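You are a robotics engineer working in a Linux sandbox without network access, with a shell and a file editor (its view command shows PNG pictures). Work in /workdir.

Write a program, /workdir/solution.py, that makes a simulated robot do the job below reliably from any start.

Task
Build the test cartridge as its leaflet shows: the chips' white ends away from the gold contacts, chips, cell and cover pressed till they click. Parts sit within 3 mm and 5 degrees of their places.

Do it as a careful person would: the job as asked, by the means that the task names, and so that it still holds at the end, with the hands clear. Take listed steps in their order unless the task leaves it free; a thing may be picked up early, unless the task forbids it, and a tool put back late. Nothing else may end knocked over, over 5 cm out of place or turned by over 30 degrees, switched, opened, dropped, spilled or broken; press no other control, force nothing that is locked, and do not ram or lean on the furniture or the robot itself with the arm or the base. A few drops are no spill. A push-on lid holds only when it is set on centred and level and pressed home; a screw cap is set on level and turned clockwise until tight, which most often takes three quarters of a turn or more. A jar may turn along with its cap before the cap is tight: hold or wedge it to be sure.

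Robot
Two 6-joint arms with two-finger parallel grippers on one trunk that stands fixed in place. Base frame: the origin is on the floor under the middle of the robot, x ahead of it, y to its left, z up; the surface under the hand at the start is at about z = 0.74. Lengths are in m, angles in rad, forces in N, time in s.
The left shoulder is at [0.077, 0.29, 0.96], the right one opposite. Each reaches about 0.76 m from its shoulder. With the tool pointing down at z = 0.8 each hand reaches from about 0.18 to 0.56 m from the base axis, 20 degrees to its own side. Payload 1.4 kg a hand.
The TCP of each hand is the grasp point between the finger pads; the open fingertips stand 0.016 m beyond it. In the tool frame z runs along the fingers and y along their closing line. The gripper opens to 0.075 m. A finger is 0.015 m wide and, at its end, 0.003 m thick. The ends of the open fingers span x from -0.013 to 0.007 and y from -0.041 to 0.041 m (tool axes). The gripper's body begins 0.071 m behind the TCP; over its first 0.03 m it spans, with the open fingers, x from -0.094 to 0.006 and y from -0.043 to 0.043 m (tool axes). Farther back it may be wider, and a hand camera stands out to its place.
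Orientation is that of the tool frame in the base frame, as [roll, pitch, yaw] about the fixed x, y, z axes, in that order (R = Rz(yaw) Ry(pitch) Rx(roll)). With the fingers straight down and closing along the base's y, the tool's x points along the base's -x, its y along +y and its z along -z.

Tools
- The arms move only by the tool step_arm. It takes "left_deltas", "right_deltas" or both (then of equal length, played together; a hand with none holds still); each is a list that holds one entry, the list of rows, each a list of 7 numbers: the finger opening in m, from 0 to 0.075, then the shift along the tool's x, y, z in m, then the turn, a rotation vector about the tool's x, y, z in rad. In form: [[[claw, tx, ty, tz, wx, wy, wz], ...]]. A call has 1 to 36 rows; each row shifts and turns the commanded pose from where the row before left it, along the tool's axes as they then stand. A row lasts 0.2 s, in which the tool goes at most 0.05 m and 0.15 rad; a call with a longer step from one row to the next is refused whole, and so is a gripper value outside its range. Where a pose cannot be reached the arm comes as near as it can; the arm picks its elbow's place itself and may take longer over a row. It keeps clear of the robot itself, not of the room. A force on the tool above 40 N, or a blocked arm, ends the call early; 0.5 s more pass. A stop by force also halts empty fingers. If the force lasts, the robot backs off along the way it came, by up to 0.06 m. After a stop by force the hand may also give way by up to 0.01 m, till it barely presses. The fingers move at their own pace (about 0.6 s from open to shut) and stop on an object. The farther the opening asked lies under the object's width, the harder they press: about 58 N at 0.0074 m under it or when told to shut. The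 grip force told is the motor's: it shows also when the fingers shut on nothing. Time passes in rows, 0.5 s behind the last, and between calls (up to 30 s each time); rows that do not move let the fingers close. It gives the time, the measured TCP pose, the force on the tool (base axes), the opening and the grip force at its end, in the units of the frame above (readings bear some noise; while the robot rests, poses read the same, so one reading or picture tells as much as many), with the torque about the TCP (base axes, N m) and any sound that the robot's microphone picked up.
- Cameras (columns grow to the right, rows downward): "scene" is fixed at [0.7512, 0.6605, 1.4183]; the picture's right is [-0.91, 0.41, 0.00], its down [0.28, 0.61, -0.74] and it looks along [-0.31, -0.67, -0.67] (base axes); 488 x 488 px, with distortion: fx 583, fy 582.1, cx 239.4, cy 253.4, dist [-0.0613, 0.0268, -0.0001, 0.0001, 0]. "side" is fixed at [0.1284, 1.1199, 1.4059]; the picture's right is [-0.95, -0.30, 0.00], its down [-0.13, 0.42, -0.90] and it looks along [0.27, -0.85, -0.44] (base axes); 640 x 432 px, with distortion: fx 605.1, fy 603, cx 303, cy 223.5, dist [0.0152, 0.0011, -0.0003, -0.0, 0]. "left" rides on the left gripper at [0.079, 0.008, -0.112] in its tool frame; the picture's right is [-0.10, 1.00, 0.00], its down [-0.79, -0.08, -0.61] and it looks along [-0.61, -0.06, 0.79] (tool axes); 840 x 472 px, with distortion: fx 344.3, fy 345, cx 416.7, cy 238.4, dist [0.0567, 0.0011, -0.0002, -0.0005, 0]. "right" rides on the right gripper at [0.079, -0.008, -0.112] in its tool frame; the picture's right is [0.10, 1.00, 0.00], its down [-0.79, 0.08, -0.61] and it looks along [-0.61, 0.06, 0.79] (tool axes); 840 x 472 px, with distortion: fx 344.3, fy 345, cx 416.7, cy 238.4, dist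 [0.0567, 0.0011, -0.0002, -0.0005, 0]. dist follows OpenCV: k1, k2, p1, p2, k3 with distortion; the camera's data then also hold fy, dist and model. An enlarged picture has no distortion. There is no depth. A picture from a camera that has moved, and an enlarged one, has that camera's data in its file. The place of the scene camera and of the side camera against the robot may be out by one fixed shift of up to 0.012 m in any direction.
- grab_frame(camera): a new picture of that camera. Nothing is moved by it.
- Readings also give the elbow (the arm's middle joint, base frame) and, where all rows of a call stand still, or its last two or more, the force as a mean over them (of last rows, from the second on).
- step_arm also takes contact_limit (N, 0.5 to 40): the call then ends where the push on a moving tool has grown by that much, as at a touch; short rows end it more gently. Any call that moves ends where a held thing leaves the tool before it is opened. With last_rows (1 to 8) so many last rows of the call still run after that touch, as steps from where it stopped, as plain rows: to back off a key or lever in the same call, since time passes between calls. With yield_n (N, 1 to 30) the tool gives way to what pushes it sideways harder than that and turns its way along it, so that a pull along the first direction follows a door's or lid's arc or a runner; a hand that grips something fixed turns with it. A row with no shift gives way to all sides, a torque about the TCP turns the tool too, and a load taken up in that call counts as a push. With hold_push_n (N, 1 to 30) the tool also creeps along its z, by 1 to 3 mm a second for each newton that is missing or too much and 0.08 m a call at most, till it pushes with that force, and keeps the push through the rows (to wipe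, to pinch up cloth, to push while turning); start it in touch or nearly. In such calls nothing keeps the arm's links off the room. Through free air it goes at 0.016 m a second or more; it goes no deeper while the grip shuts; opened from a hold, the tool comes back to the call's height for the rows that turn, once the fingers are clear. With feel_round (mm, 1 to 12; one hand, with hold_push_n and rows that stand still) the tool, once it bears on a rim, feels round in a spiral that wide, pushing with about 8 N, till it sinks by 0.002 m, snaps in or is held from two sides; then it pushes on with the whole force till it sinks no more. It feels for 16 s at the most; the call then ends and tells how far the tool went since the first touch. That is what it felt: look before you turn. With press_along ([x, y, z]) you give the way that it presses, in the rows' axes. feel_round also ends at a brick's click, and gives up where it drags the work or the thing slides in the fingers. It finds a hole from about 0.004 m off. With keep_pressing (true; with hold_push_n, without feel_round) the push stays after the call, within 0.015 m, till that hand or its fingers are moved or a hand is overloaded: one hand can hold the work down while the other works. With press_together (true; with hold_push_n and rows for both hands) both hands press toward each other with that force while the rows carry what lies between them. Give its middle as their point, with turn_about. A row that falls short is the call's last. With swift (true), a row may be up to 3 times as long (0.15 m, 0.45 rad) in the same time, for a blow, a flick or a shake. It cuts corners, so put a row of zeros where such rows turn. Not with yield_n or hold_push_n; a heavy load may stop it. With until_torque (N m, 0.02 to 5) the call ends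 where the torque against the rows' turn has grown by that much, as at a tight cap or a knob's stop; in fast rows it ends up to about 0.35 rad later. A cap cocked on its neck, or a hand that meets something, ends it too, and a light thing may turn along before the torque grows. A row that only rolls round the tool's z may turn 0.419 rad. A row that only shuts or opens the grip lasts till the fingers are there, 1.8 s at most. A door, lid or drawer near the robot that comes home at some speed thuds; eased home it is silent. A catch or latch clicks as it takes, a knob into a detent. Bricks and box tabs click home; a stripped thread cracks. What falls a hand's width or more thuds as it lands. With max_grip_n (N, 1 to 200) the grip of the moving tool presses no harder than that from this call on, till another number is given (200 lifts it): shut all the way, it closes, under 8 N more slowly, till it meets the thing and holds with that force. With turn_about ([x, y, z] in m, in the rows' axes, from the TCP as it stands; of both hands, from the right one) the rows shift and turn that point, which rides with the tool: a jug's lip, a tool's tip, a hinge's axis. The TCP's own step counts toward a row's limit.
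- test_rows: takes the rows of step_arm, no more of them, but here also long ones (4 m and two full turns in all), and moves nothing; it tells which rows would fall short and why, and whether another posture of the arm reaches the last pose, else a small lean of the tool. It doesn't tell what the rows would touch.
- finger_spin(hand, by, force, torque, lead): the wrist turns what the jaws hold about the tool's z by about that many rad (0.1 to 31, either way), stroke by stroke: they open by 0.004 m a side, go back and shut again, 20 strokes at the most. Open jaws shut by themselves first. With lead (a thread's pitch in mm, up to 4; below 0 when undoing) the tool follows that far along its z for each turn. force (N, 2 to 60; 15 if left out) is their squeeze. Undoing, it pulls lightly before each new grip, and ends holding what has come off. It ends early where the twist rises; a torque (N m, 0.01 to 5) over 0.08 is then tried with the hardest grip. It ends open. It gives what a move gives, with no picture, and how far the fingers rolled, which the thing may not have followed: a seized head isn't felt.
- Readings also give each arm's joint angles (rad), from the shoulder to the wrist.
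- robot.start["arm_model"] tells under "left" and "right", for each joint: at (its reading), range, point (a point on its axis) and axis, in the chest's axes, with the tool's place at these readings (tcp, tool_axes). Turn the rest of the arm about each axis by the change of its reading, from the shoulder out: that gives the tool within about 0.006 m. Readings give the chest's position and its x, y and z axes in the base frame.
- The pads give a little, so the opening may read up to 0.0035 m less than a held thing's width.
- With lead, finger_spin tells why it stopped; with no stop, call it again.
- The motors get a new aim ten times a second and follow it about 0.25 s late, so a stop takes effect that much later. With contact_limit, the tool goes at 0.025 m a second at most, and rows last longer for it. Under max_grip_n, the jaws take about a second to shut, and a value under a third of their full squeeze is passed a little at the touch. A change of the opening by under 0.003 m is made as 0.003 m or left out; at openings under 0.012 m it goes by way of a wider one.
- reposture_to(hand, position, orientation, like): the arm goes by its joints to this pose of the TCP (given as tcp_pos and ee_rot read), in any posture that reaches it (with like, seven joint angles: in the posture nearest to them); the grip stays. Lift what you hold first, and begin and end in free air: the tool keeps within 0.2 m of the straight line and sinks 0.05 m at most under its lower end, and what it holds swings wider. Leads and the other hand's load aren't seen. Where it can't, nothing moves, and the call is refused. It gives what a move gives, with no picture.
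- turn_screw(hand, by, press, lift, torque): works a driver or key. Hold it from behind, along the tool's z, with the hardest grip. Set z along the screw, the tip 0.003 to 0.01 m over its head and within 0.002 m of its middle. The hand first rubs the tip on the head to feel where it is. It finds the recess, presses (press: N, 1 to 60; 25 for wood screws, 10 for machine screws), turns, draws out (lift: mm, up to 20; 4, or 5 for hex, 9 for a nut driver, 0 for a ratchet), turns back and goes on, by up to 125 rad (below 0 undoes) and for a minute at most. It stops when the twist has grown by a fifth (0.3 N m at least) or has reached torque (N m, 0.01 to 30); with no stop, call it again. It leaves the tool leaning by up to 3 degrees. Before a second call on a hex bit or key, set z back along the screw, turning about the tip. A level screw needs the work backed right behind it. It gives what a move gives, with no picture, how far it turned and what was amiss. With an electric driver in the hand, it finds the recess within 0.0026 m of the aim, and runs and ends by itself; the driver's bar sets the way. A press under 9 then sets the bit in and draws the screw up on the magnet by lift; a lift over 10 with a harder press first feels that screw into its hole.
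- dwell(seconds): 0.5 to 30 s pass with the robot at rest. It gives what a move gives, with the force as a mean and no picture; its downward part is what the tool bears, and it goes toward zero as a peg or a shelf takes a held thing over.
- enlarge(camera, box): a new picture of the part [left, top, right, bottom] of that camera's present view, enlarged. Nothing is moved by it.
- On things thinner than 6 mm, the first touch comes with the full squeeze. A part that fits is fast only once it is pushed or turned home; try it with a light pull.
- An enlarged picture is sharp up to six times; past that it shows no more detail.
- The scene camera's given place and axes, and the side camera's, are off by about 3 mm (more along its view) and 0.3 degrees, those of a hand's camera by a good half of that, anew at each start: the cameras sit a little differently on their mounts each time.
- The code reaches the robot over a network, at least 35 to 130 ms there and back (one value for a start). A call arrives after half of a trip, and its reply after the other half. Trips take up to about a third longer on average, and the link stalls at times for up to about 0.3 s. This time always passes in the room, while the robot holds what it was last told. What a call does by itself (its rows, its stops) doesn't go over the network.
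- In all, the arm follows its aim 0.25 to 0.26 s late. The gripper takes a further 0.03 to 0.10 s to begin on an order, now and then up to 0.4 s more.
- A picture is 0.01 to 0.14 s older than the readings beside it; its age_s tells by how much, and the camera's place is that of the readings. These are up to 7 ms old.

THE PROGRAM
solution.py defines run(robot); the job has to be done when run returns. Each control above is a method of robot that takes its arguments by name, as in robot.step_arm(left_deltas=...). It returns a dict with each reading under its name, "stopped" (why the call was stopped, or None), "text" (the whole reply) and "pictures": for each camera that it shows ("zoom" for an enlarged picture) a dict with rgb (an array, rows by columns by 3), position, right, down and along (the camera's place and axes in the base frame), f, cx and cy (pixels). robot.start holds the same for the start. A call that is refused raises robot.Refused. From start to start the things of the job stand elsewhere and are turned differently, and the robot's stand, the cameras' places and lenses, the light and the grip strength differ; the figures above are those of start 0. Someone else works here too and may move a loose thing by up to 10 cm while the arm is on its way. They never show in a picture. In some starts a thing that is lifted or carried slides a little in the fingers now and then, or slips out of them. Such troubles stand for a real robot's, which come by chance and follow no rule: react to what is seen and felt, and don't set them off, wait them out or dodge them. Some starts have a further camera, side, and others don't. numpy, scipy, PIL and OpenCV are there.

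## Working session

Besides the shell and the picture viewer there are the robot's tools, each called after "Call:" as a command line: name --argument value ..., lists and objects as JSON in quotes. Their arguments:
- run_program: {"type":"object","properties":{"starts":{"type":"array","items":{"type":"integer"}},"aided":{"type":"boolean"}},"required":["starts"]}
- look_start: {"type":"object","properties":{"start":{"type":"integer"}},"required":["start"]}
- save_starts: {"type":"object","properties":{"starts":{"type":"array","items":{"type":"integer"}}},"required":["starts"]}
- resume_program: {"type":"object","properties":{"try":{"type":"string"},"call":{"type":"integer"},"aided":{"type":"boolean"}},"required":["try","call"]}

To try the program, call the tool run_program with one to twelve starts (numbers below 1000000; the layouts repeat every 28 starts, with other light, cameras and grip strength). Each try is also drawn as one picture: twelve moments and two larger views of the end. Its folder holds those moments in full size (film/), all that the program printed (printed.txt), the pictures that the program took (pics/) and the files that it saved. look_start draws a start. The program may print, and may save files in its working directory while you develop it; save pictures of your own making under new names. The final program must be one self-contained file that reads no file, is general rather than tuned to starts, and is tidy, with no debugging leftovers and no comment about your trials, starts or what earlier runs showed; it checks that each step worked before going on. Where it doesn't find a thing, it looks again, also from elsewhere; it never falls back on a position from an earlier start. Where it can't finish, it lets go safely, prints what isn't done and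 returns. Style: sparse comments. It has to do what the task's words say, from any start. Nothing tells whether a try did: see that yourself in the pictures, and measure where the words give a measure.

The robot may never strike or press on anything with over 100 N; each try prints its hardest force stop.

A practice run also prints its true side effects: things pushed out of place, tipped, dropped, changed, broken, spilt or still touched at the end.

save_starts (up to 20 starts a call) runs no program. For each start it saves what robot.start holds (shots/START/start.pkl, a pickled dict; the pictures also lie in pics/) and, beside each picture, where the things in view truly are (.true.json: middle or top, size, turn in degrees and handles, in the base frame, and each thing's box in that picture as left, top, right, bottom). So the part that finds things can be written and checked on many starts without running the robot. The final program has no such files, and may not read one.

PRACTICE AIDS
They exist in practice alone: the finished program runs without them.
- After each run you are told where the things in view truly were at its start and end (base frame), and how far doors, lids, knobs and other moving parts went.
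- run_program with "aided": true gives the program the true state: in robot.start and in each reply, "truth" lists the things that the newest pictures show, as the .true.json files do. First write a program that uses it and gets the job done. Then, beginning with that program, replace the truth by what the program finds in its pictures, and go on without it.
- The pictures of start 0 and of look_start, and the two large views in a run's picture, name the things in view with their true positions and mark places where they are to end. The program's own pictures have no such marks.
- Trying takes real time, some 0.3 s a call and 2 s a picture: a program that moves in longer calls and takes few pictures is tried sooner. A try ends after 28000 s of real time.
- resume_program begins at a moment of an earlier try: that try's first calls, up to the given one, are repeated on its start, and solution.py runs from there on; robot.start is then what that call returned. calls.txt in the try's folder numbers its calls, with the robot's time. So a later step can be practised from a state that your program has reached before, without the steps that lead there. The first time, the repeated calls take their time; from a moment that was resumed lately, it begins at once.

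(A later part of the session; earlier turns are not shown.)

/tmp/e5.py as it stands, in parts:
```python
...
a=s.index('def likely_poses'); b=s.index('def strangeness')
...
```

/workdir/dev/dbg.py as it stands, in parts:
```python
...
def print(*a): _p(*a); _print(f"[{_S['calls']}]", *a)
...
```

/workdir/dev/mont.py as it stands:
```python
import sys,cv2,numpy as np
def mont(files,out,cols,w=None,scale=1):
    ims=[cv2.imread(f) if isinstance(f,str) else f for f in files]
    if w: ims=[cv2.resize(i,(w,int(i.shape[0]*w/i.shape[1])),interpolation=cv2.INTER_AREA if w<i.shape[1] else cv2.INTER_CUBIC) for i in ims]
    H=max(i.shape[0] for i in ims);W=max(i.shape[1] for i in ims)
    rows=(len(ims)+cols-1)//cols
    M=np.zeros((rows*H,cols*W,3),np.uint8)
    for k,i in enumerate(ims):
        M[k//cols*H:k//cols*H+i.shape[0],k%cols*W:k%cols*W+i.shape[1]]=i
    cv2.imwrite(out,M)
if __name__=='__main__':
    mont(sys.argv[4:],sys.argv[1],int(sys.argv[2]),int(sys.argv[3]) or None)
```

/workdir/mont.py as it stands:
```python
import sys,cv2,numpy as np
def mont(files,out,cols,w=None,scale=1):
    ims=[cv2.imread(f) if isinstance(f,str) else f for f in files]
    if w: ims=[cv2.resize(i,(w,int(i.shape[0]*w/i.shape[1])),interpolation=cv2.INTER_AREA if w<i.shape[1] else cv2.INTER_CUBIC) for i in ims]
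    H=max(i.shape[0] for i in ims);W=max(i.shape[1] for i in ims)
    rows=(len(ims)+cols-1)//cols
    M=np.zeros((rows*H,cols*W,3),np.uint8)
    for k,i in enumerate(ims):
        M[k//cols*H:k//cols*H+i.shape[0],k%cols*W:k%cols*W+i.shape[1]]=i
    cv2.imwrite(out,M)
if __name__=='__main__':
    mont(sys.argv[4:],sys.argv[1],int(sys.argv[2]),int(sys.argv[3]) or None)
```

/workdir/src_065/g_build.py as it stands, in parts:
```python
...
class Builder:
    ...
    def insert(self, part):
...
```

View /workdir/view/a.png

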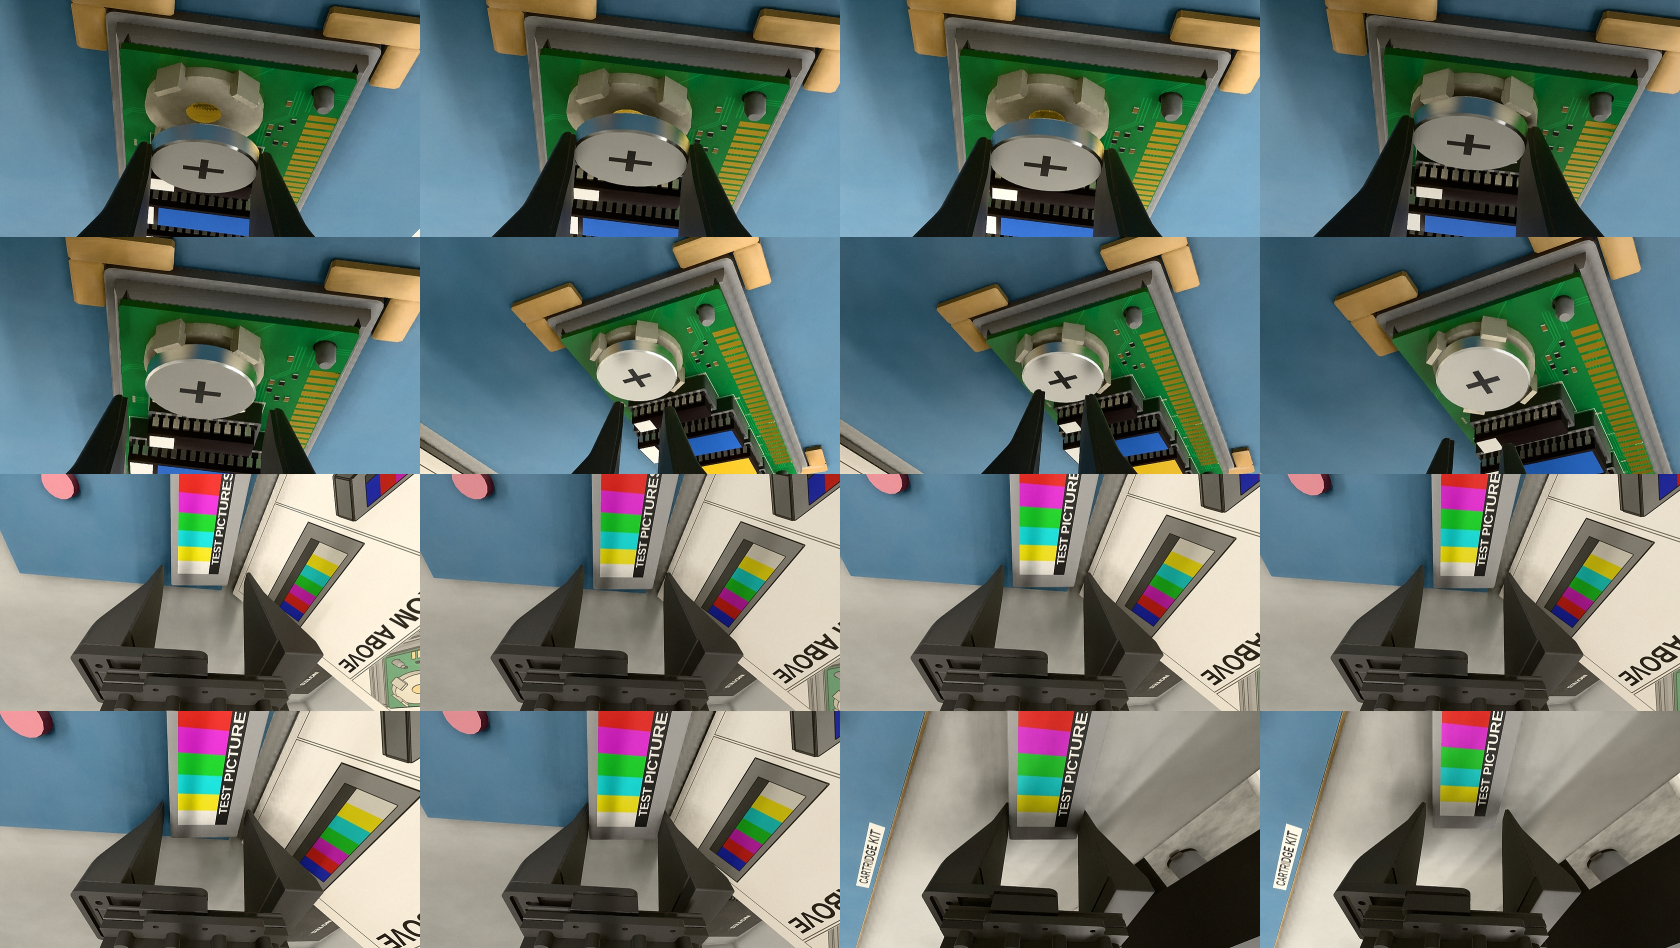

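View /workdir/runs/068_start187/film.png

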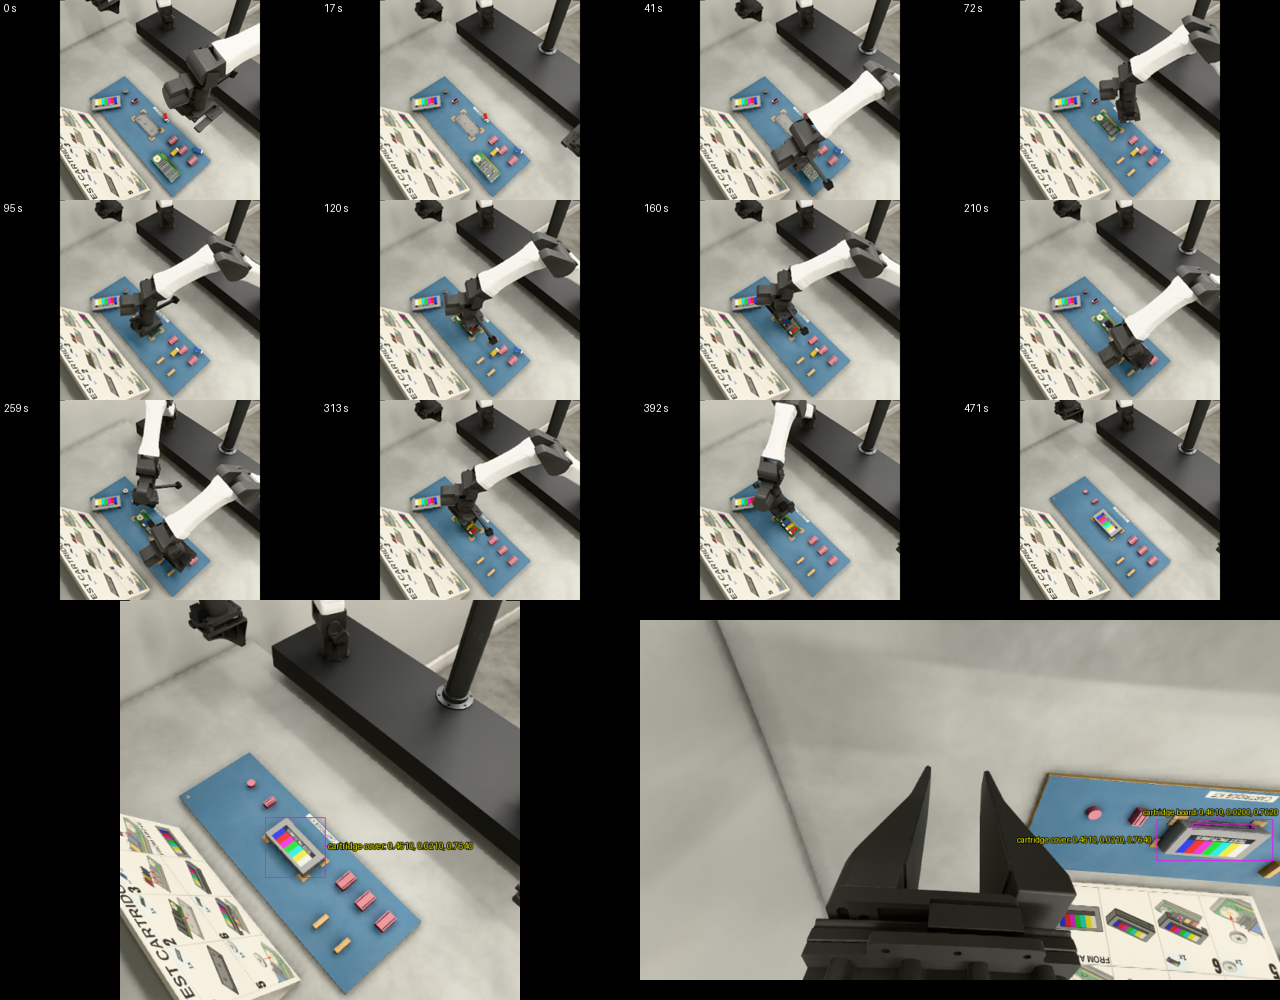

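Call:
run_program --starts '[198,199,200,201,202,203,204,205,206,207,208,209]'

```text
start 198: the program ran to its end; ended at 446 s after 328 calls; force stops 0; side effects: none; picture: runs/069_start198/film.png
truly, at the start (base frame, m): cartridge board middle [0.573, 0.155, 0.767], turned -90.0 degrees; program chip middle [0.383, 0.184, 0.745], turned 171.0 degrees; picture chip middle [0.431, -0.057, 0.756], turned 39.0 degrees; memory chip middle [0.442, 0.003, 0.756], turned 148.0 degrees; logic chip middle [0.48, -0.155, 0.763], turned -90.0 degrees; coin cell middle [0.48, -0.225, 0.763], turned -90.0 degrees; cartridge cover middle [0.598, -0.049, 0.761], turned 79.0 degrees; cartridge bottom shell middle [0.51, -0.03, 0.757], turned -90.0 degrees; cartridge kit board middle [0.525, -0.03, 0.751], turned -90.0 degrees
truly, at the end (base frame, m): cartridge board middle [0.511, -0.03, 0.762], turned -90.0 degrees; program chip middle [0.515, 0.015, 0.765], turned -90.0 degrees; picture chip middle [0.515, -0.008, 0.765], turned -90.0 degrees; memory chip middle [0.515, -0.031, 0.766], turned -91.0 degrees; logic chip middle [0.515, -0.05, 0.765], turned -90.0 degrees; coin cell middle [0.517, -0.072, 0.765], turned -90.0 degrees; cartridge cover middle [0.51, -0.03, 0.764], turned -90.0 degrees
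The cartridge is built.

start 199: the program ran to its end; ended at 479 s after 367 calls; force stops 0; side effects: none; picture: runs/069_start199/film.png
truly, at the start (base frame, m): cartridge board middle [0.573, 0.255, 0.767], turned -90.0 degrees; program chip middle [0.435, 0.209, 0.756], turned -86.0 degrees; picture chip middle [0.397, 0.015, 0.745], turned 151.0 degrees; memory chip middle [0.527, 0.374, 0.745], turned -35.0 degrees; logic chip middle [0.48, -0.055, 0.763], turned -90.0 degrees; coin cell middle [0.48, -0.125, 0.763], turned -90.0 degrees; cartridge cover middle [0.598, 0.055, 0.761], turned -96.0 degrees
truly, at the end (base frame, m): cartridge board middle [0.51, 0.07, 0.762], turned -90.0 degrees; program chip middle [0.514, 0.115, 0.765], turned -90.0 degrees; picture chip middle [0.514, 0.092, 0.765], turned -90.0 degrees; memory chip middle [0.514, 0.069, 0.765], turned -90.0 degrees; logic chip middle [0.514, 0.05, 0.765], turned -90.0 degrees; coin cell middle [0.516, 0.028, 0.765], turned -90.0 degrees; cartridge cover middle [0.51, 0.07, 0.764], turned -90.0 degrees; cartridge bottom shell middle [0.51, 0.07, 0.757], turned -90.0 degrees
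The cartridge is built.

start 200: the program ran to its end; ended at 368 s after 311 calls; force stops 0; side effects: none; picture: runs/069_start200/film.png
truly, at the start (base frame, m): cartridge board middle [0.573, 0.205, 0.767], turned -90.0 degrees; program chip middle [0.568, 0.289, 0.756], turned 103.0 degrees; picture chip middle [0.436, 0.122, 0.756], turned -99.0 degrees; memory chip middle [0.435, 0.204, 0.756], turned -121.0 degrees; logic chip middle [0.48, -0.105, 0.763], turned -90.0 degrees; coin cell middle [0.48, -0.175, 0.763], turned -90.0 degrees; cartridge cover middle [0.601, -0.135, 0.761], turned 76.0 degrees
truly, at the end (base frame, m): cartridge board middle [0.511, 0.019, 0.762], turned -90.0 degrees; program chip middle [0.515, 0.064, 0.765], turned -90.0 degrees; picture chip middle [0.515, 0.041, 0.765], turned -90.0 degrees; memory chip middle [0.515, 0.018, 0.766], turned -90.0 degrees; coin cell middle [0.517, -0.023, 0.765], turned -90.0 degrees; cartridge cover middle [0.511, 0.02, 0.764], turned -90.0 degrees
The cartridge is built.

start 201: the program ran to its end; ended at 367 s after 304 calls; force stops 0; side effects: none; picture: runs/069_start201/film.png
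truly, at the start (base frame, m): cartridge board middle [0.523, 0.205, 0.767], turned -90.0 degrees; program chip middle [0.466, 0.327, 0.745], turned -58.0 degrees; picture chip middle [0.378, 0.184, 0.756], turned 146.0 degrees; memory chip middle [0.388, 0.255, 0.756], turned 18.0 degrees; logic chip middle [0.43, -0.105, 0.763], turned -90.0 degrees; coin cell middle [0.43, -0.175, 0.763], turned -90.0 degrees; cartridge cover middle [0.523, -0.165, 0.761], turned -90.0 degrees; cartridge bottom shell middle [0.46, 0.02, 0.757], turned -90.0 degrees; cartridge kit board middle [0.475, 0.02, 0.751], turned -90.0 degrees
truly, at the end (base frame, m): cartridge board middle [0.461, 0.02, 0.762], turned -90.0 degrees; program chip middle [0.465, 0.065, 0.766], turned -90.0 degrees; picture chip middle [0.465, 0.042, 0.765], turned -90.0 degrees; memory chip middle [0.465, 0.019, 0.765], turned -90.0 degrees; logic chip middle [0.465, 0.0, 0.765], turned -90.0 degrees; coin cell middle [0.467, -0.022, 0.765], turned -90.0 degrees; cartridge cover middle [0.461, 0.02, 0.764], turned -90.0 degrees
The cartridge is built.

start 202: the program ran to its end; ended at 335 s after 281 calls; force stops 0; side effects: none; picture: runs/069_start202/film.png
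truly, at the start (base frame, m): cartridge board middle [0.573, 0.205, 0.767], turned -90.0 degrees; program chip middle [0.503, 0.313, 0.745], turned -101.0 degrees; picture chip middle [0.407, -0.121, 0.745], turned -19.0 degrees; memory chip middle [0.437, 0.088, 0.756], turned -33.0 degrees; logic chip middle [0.48, -0.105, 0.763], turned -90.0 degrees; coin cell middle [0.48, -0.175, 0.763], turned -90.0 degrees; cartridge cover middle [0.579, -0.192, 0.761], turned -134.0 degrees; cartridge bottom shell middle [0.51, 0.02, 0.757], turned -90.0 degrees; cartridge kit board middle [0.525, 0.02, 0.751], turned -90.0 degrees
truly, at the end (base frame, m): cartridge board middle [0.511, 0.02, 0.762], turned -90.0 degrees; program chip middle [0.515, 0.065, 0.765], turned -90.0 degrees; picture chip middle [0.515, 0.042, 0.765], turned -90.0 degrees; memory chip middle [0.515, 0.019, 0.765], turned -90.0 degrees; cartridge cover middle [0.511, 0.02, 0.764], turned -90.0 degrees
The cartridge is built.

start 203: the program ran to its end; ended at 437 s after 358 calls; force stops 0; side effects: none; picture: runs/069_start203/film.png
truly, at the start (base frame, m): cartridge board middle [0.573, 0.255, 0.767], turned -90.0 degrees; program chip middle [0.402, 0.075, 0.745], turned -158.0 degrees; picture chip middle [0.48, 0.195, 0.763], turned -90.0 degrees; memory chip middle [0.507, 0.366, 0.75], turned -179.0 degrees; logic chip middle [0.48, -0.055, 0.763], turned -90.0 degrees; coin cell middle [0.48, -0.125, 0.763], turned -90.0 degrees; cartridge cover middle [0.566, -0.15, 0.761], turned 55.0 degrees
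truly, at the end (base frame, m): cartridge board middle [0.511, 0.07, 0.762], turned -90.0 degrees; program chip middle [0.515, 0.115, 0.765], turned -90.0 degrees; picture chip middle [0.515, 0.092, 0.765], turned -90.0 degrees; memory chip middle [0.515, 0.069, 0.765], turned -90.0 degrees; logic chip middle [0.515, 0.05, 0.765], turned -89.0 degrees; coin cell middle [0.517, 0.028, 0.765], turned -90.0 degrees; cartridge cover middle [0.511, 0.07, 0.764], turned -90.0 degrees
The cartridge is built.

start 204: the program ran to its end; ended at 488 s after 386 calls; force stops 0; side effects: none; picture: runs/069_start204/film.png
truly, at the start (base frame, m): cartridge board middle [0.573, 0.205, 0.767], turned -90.0 degrees; program chip middle [0.404, 0.191, 0.745], turned 84.0 degrees; picture chip middle [0.434, 0.265, 0.756], turned 46.0 degrees; memory chip middle [0.4, -0.066, 0.745], turned 28.0 degrees; logic chip middle [0.48, -0.105, 0.763], turned -90.0 degrees; coin cell middle [0.48, -0.175, 0.763], turned -90.0 degrees; cartridge cover middle [0.585, -0.126, 0.761], turned -29.0 degrees; cartridge bottom shell middle [0.51, 0.02, 0.757], turned -90.0 degrees; cartridge kit board middle [0.525, 0.02, 0.751], turned -90.0 degrees
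truly, at the end (base frame, m): cartridge board middle [0.51, 0.02, 0.762], turned -90.0 degrees; program chip middle [0.514, 0.065, 0.765], turned -90.0 degrees; picture chip middle [0.514, 0.042, 0.766], turned -90.0 degrees; memory chip middle [0.515, 0.019, 0.765], turned -90.0 degrees; logic chip middle [0.515, 0.001, 0.765], turned -90.0 degrees; coin cell middle [0.516, -0.022, 0.765], turned -90.0 degrees; cartridge cover middle [0.51, 0.02, 0.764], turned -90.0 degrees
The cartridge is built.

start 205: the program ran to its end; ended at 528 s after 404 calls; force stops 0; side effects: none; picture: runs/069_start205/film.png
truly, at the start (base frame, m): cartridge board middle [0.573, 0.105, 0.767], turned -90.0 degrees; program chip middle [0.567, 0.224, 0.745], turned 156.0 degrees; picture chip middle [0.655, 0.139, 0.745], turned 0.0 degrees; memory chip middle [0.434, 0.005, 0.756], turned 121.0 degrees; logic chip middle [0.48, -0.205, 0.763], turned -90.0 degrees; coin cell middle [0.48, -0.275, 0.763], turned -90.0 degrees; cartridge cover middle [0.576, -0.282, 0.761], turned -80.0 degrees
truly, at the end (base frame, m): cartridge board middle [0.511, -0.08, 0.762], turned -90.0 degrees; program chip middle [0.515, -0.035, 0.765], turned -91.0 degrees; picture chip middle [0.515, -0.058, 0.765], turned -90.0 degrees; memory chip middle [0.515, -0.081, 0.765], turned -90.0 degrees; logic chip middle [0.515, -0.1, 0.765], turned -90.0 degrees; coin cell middle [0.516, -0.122, 0.765], turned -91.0 degrees; cartridge cover middle [0.511, -0.08, 0.764], turned -90.0 degrees; cartridge bottom shell middle [0.511, -0.08, 0.757], turned -90.0 degrees
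Trouble: the board is not where it was
The cartridge is built.

start 206: the program ran to its end; ended at 471 s after 363 calls; force stops 0; side effects: none; picture: runs/069_start206/film.png
truly, at the start (base frame, m): cartridge board middle [0.573, 0.205, 0.767], turned -90.0 degrees; program chip middle [0.517, 0.198, 0.756], turned 44.0 degrees; picture chip middle [0.387, 0.095, 0.745], turned 2.0 degrees; memory chip middle [0.429, 0.217, 0.756], turned -158.0 degrees; logic chip middle [0.48, -0.105, 0.763], turned -90.0 degrees; coin cell middle [0.48, -0.175, 0.763], turned -90.0 degrees; cartridge cover middle [0.573, -0.165, 0.761], turned -90.0 degrees
truly, at the end (base frame, m): cartridge board middle [0.511, 0.019, 0.762], turned -90.0 degrees; program chip middle [0.515, 0.064, 0.766], turned -90.0 degrees; picture chip middle [0.515, 0.041, 0.766], turned -90.0 degrees; memory chip middle [0.515, 0.018, 0.765], turned -90.0 degrees; logic chip middle [0.516, 0.0, 0.765], turned -90.0 degrees; coin cell middle [0.517, -0.023, 0.765], turned -90.0 degrees; cartridge cover middle [0.511, 0.02, 0.764], turned -90.0 degrees
The cartridge is built.

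start 207: the program ran to its end; ended at 390 s after 316 calls; force stops 0; side effects: none; picture: runs/069_start207/film.png
truly, at the start (base frame, m): cartridge board middle [0.573, 0.255, 0.767], turned -90.0 degrees; program chip middle [0.439, 0.107, 0.756], turned -124.0 degrees; picture chip middle [0.549, 0.384, 0.745], turned 159.0 degrees; memory chip middle [0.448, 0.314, 0.756], turned -27.0 degrees; logic chip middle [0.48, -0.055, 0.763], turned -90.0 degrees; coin cell middle [0.48, -0.125, 0.763], turned -90.0 degrees; cartridge cover middle [0.582, -0.145, 0.761], turned 32.0 degrees; cartridge bottom shell middle [0.51, 0.07, 0.757], turned -90.0 degrees; cartridge kit board middle [0.525, 0.07, 0.751], turned -90.0 degrees
truly, at the end (base frame, m): cartridge board middle [0.51, 0.07, 0.762], turned -90.0 degrees; program chip middle [0.514, 0.115, 0.765], turned -89.0 degrees; picture chip middle [0.514, 0.092, 0.765], turned -90.0 degrees; memory chip middle [0.514, 0.069, 0.766], turned -90.0 degrees; logic chip middle [0.514, 0.05, 0.766], turned -90.0 degrees; coin cell middle [0.516, 0.028, 0.765], turned -90.0 degrees; cartridge cover middle [0.51, 0.07, 0.764], turned -90.0 degrees; cartridge bottom shell middle [0.51, 0.07, 0.757], turned -90.0 degrees
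The cartridge is built.

start 208: the program ran to its end; ended at 464 s after 346 calls; force stops 0; side effects: none; picture: runs/069_start208/film.png
truly, at the start (base frame, m): cartridge board middle [0.573, 0.255, 0.767], turned -90.0 degrees; program chip middle [0.555, 0.359, 0.752], turned 150.0 degrees; picture chip middle [0.4, -0.001, 0.745], turned -3.0 degrees; memory chip middle [0.513, 0.222, 0.756], turned 49.0 degrees; logic chip middle [0.48, -0.055, 0.763], turned -90.0 degrees; coin cell middle [0.48, -0.125, 0.763], turned -90.0 degrees; cartridge cover middle [0.573, -0.115, 0.761], turned -90.0 degrees
truly, at the end (base frame, m): cartridge board middle [0.511, 0.07, 0.762], turned -90.0 degrees; program chip middle [0.515, 0.114, 0.765], turned -90.0 degrees; picture chip middle [0.514, 0.091, 0.766], turned -90.0 degrees; memory chip middle [0.515, 0.068, 0.765], turned -90.0 degrees; logic chip middle [0.515, 0.05, 0.766], turned -90.0 degrees; coin cell middle [0.517, 0.027, 0.765], turned -90.0 degrees; cartridge cover middle [0.51, 0.07, 0.764], turned -90.0 degrees; cartridge bottom shell middle [0.51, 0.07, 0.757], turned -90.0 degrees
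The cartridge is built.

start 209: the program ran to its end; ended at 434 s after 348 calls; force stops 0; side effects: none; picture: runs/069_start209/film.png
truly, at the start (base frame, m): cartridge board middle [0.573, 0.255, 0.767], turned -90.0 degrees; program chip middle [0.437, 0.105, 0.756], turned -39.0 degrees; picture chip middle [0.389, 0.188, 0.745], turned -42.0 degrees; memory chip middle [0.428, -0.014, 0.756], turned -26.0 degrees; logic chip middle [0.48, -0.055, 0.763], turned -90.0 degrees; coin cell middle [0.48, -0.125, 0.763], turned -90.0 degrees; cartridge cover middle [0.591, -0.071, 0.761], turned 134.0 degrees; cartridge bottom shell middle [0.51, 0.07, 0.757], turned -90.0 degrees; cartridge kit board middle [0.525, 0.07, 0.751], turned -90.0 degrees
truly, at the end (base frame, m): cartridge board middle [0.51, 0.07, 0.762], turned -90.0 degrees; program chip middle [0.514, 0.115, 0.765], turned -90.0 degrees; picture chip middle [0.514, 0.092, 0.766], turned -90.0 degrees; memory chip middle [0.514, 0.069, 0.765], turned -90.0 degrees; logic chip middle [0.514, 0.05, 0.765], turned -90.0 degrees; coin cell middle [0.516, 0.028, 0.765], turned -90.0 degrees; cartridge cover middle [0.51, 0.07, 0.764], turned -90.0 degrees
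The cartridge is built.
```

```bash
cd /workdir && cat > /tmp/last.py <<'E'
import sys,glob,cv2,numpy as np
sys.path.insert(0,'/workdir')
from mont import mont
out=[]
for d in ('069_start200','069_start202'):
    fs=sorted(glob.glob(f'/workdir/runs/{d}/pics/*_zoom.png'))
    def feat(f):
        h=cv2.cvtColor(cv2.resize(cv2.imread(f),(210,118)),cv2.COLOR_BGR2HSV)
        return ((h[...,0]>140)&(h[...,0]<160)&(h[...,1]>150)&(h[...,2]>120)).mean()
    k=len(fs)-1
    while feat(fs[k])>0.001 or feat(fs[k-1])>0.001 or feat(fs[k-2])>0.001: k-=1
    out+=fs[k-2:k+1]
print([f[-30:] for f in out])
mont(out,'/workdir/view/a.png',3,560)
E
rm -f view/a.png; python /tmp/last.py; grep -n -i "left the tool\|thud" runs/068_start19[67]/calls.txt | cut -c1-200; head -3 runs/068_start196/calls.txt | cut -c1-200
```

```text
['069_start200/pics/257_zoom.png', '069_start200/pics/259_zoom.png', '069_start200/pics/268_zoom.png', '069_start202/pics/248_zoom.png', '069_start202/pics/250_zoom.png', '069_start202/pics/263_zoom.png']
1 2.0 s step_arm
2 2.1 s enlarge
3 5.9 s step_arm
```

View /workdir/view/a.png

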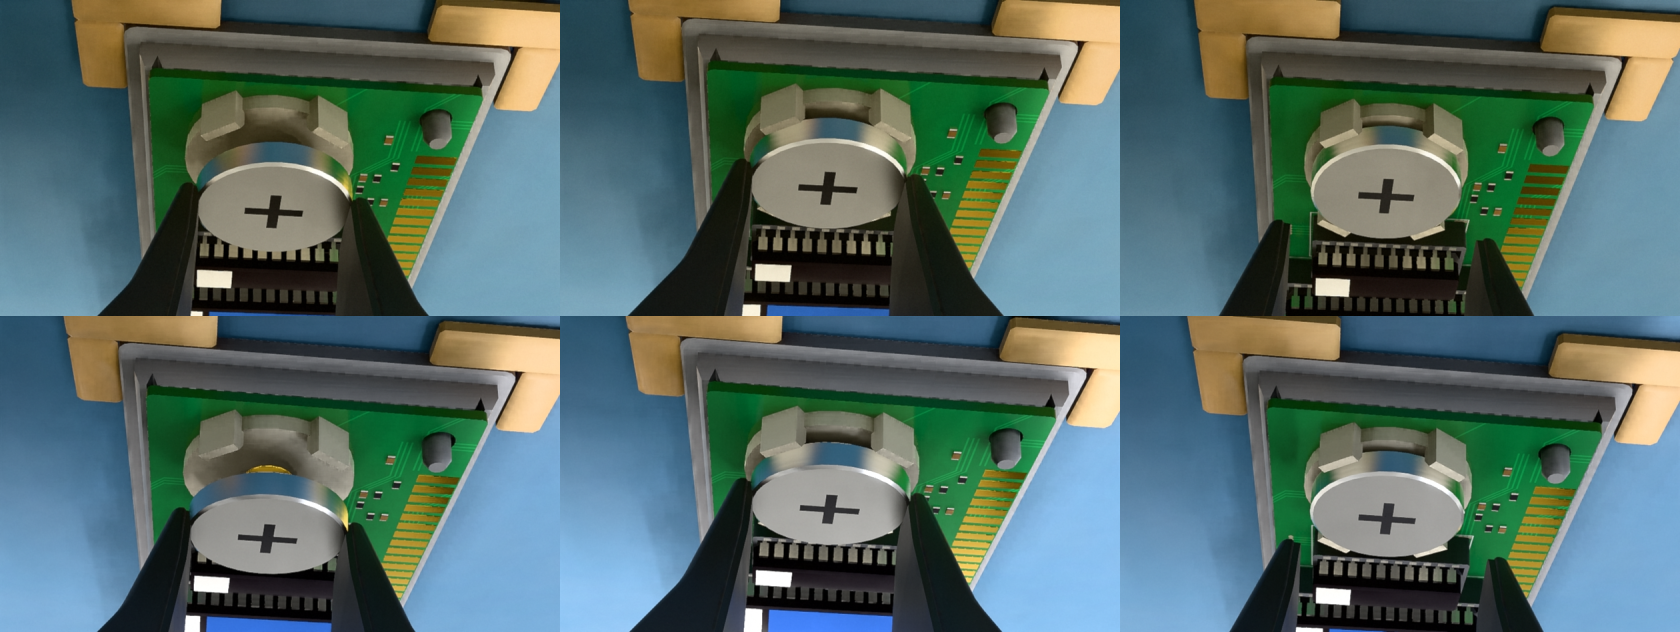

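View /workdir/runs/068_start196/film.png

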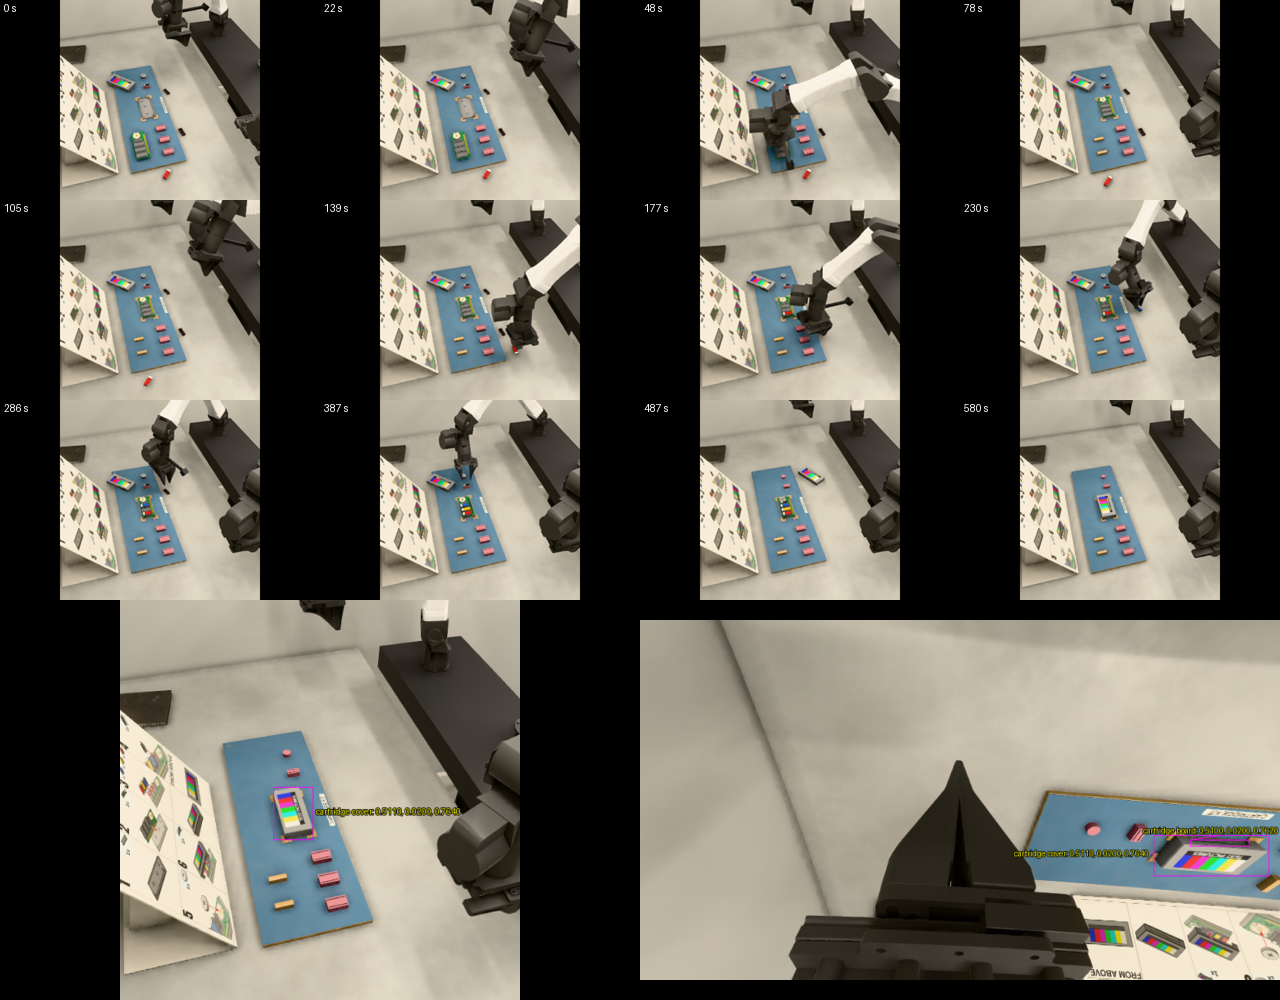

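```bash
cd /workdir && cmp solution.py final_068.py && echo same && tail -12 solution.py && grep -c "_wrap\|_trace\|_DUMP" solution.py
```

```text
same
                    self.orient()


def run(robot):
    builder = Builder(robot)
    try:
        builder.build()
    except Trouble as trouble:
        print("Giving up:", trouble)
    builder.recover()
    left = ", ".join(kind.name for kind in builder.unbuilt(KINDS))
    print(f"Not fitted: {left}" if left else "The cartridge is built.")
0
```

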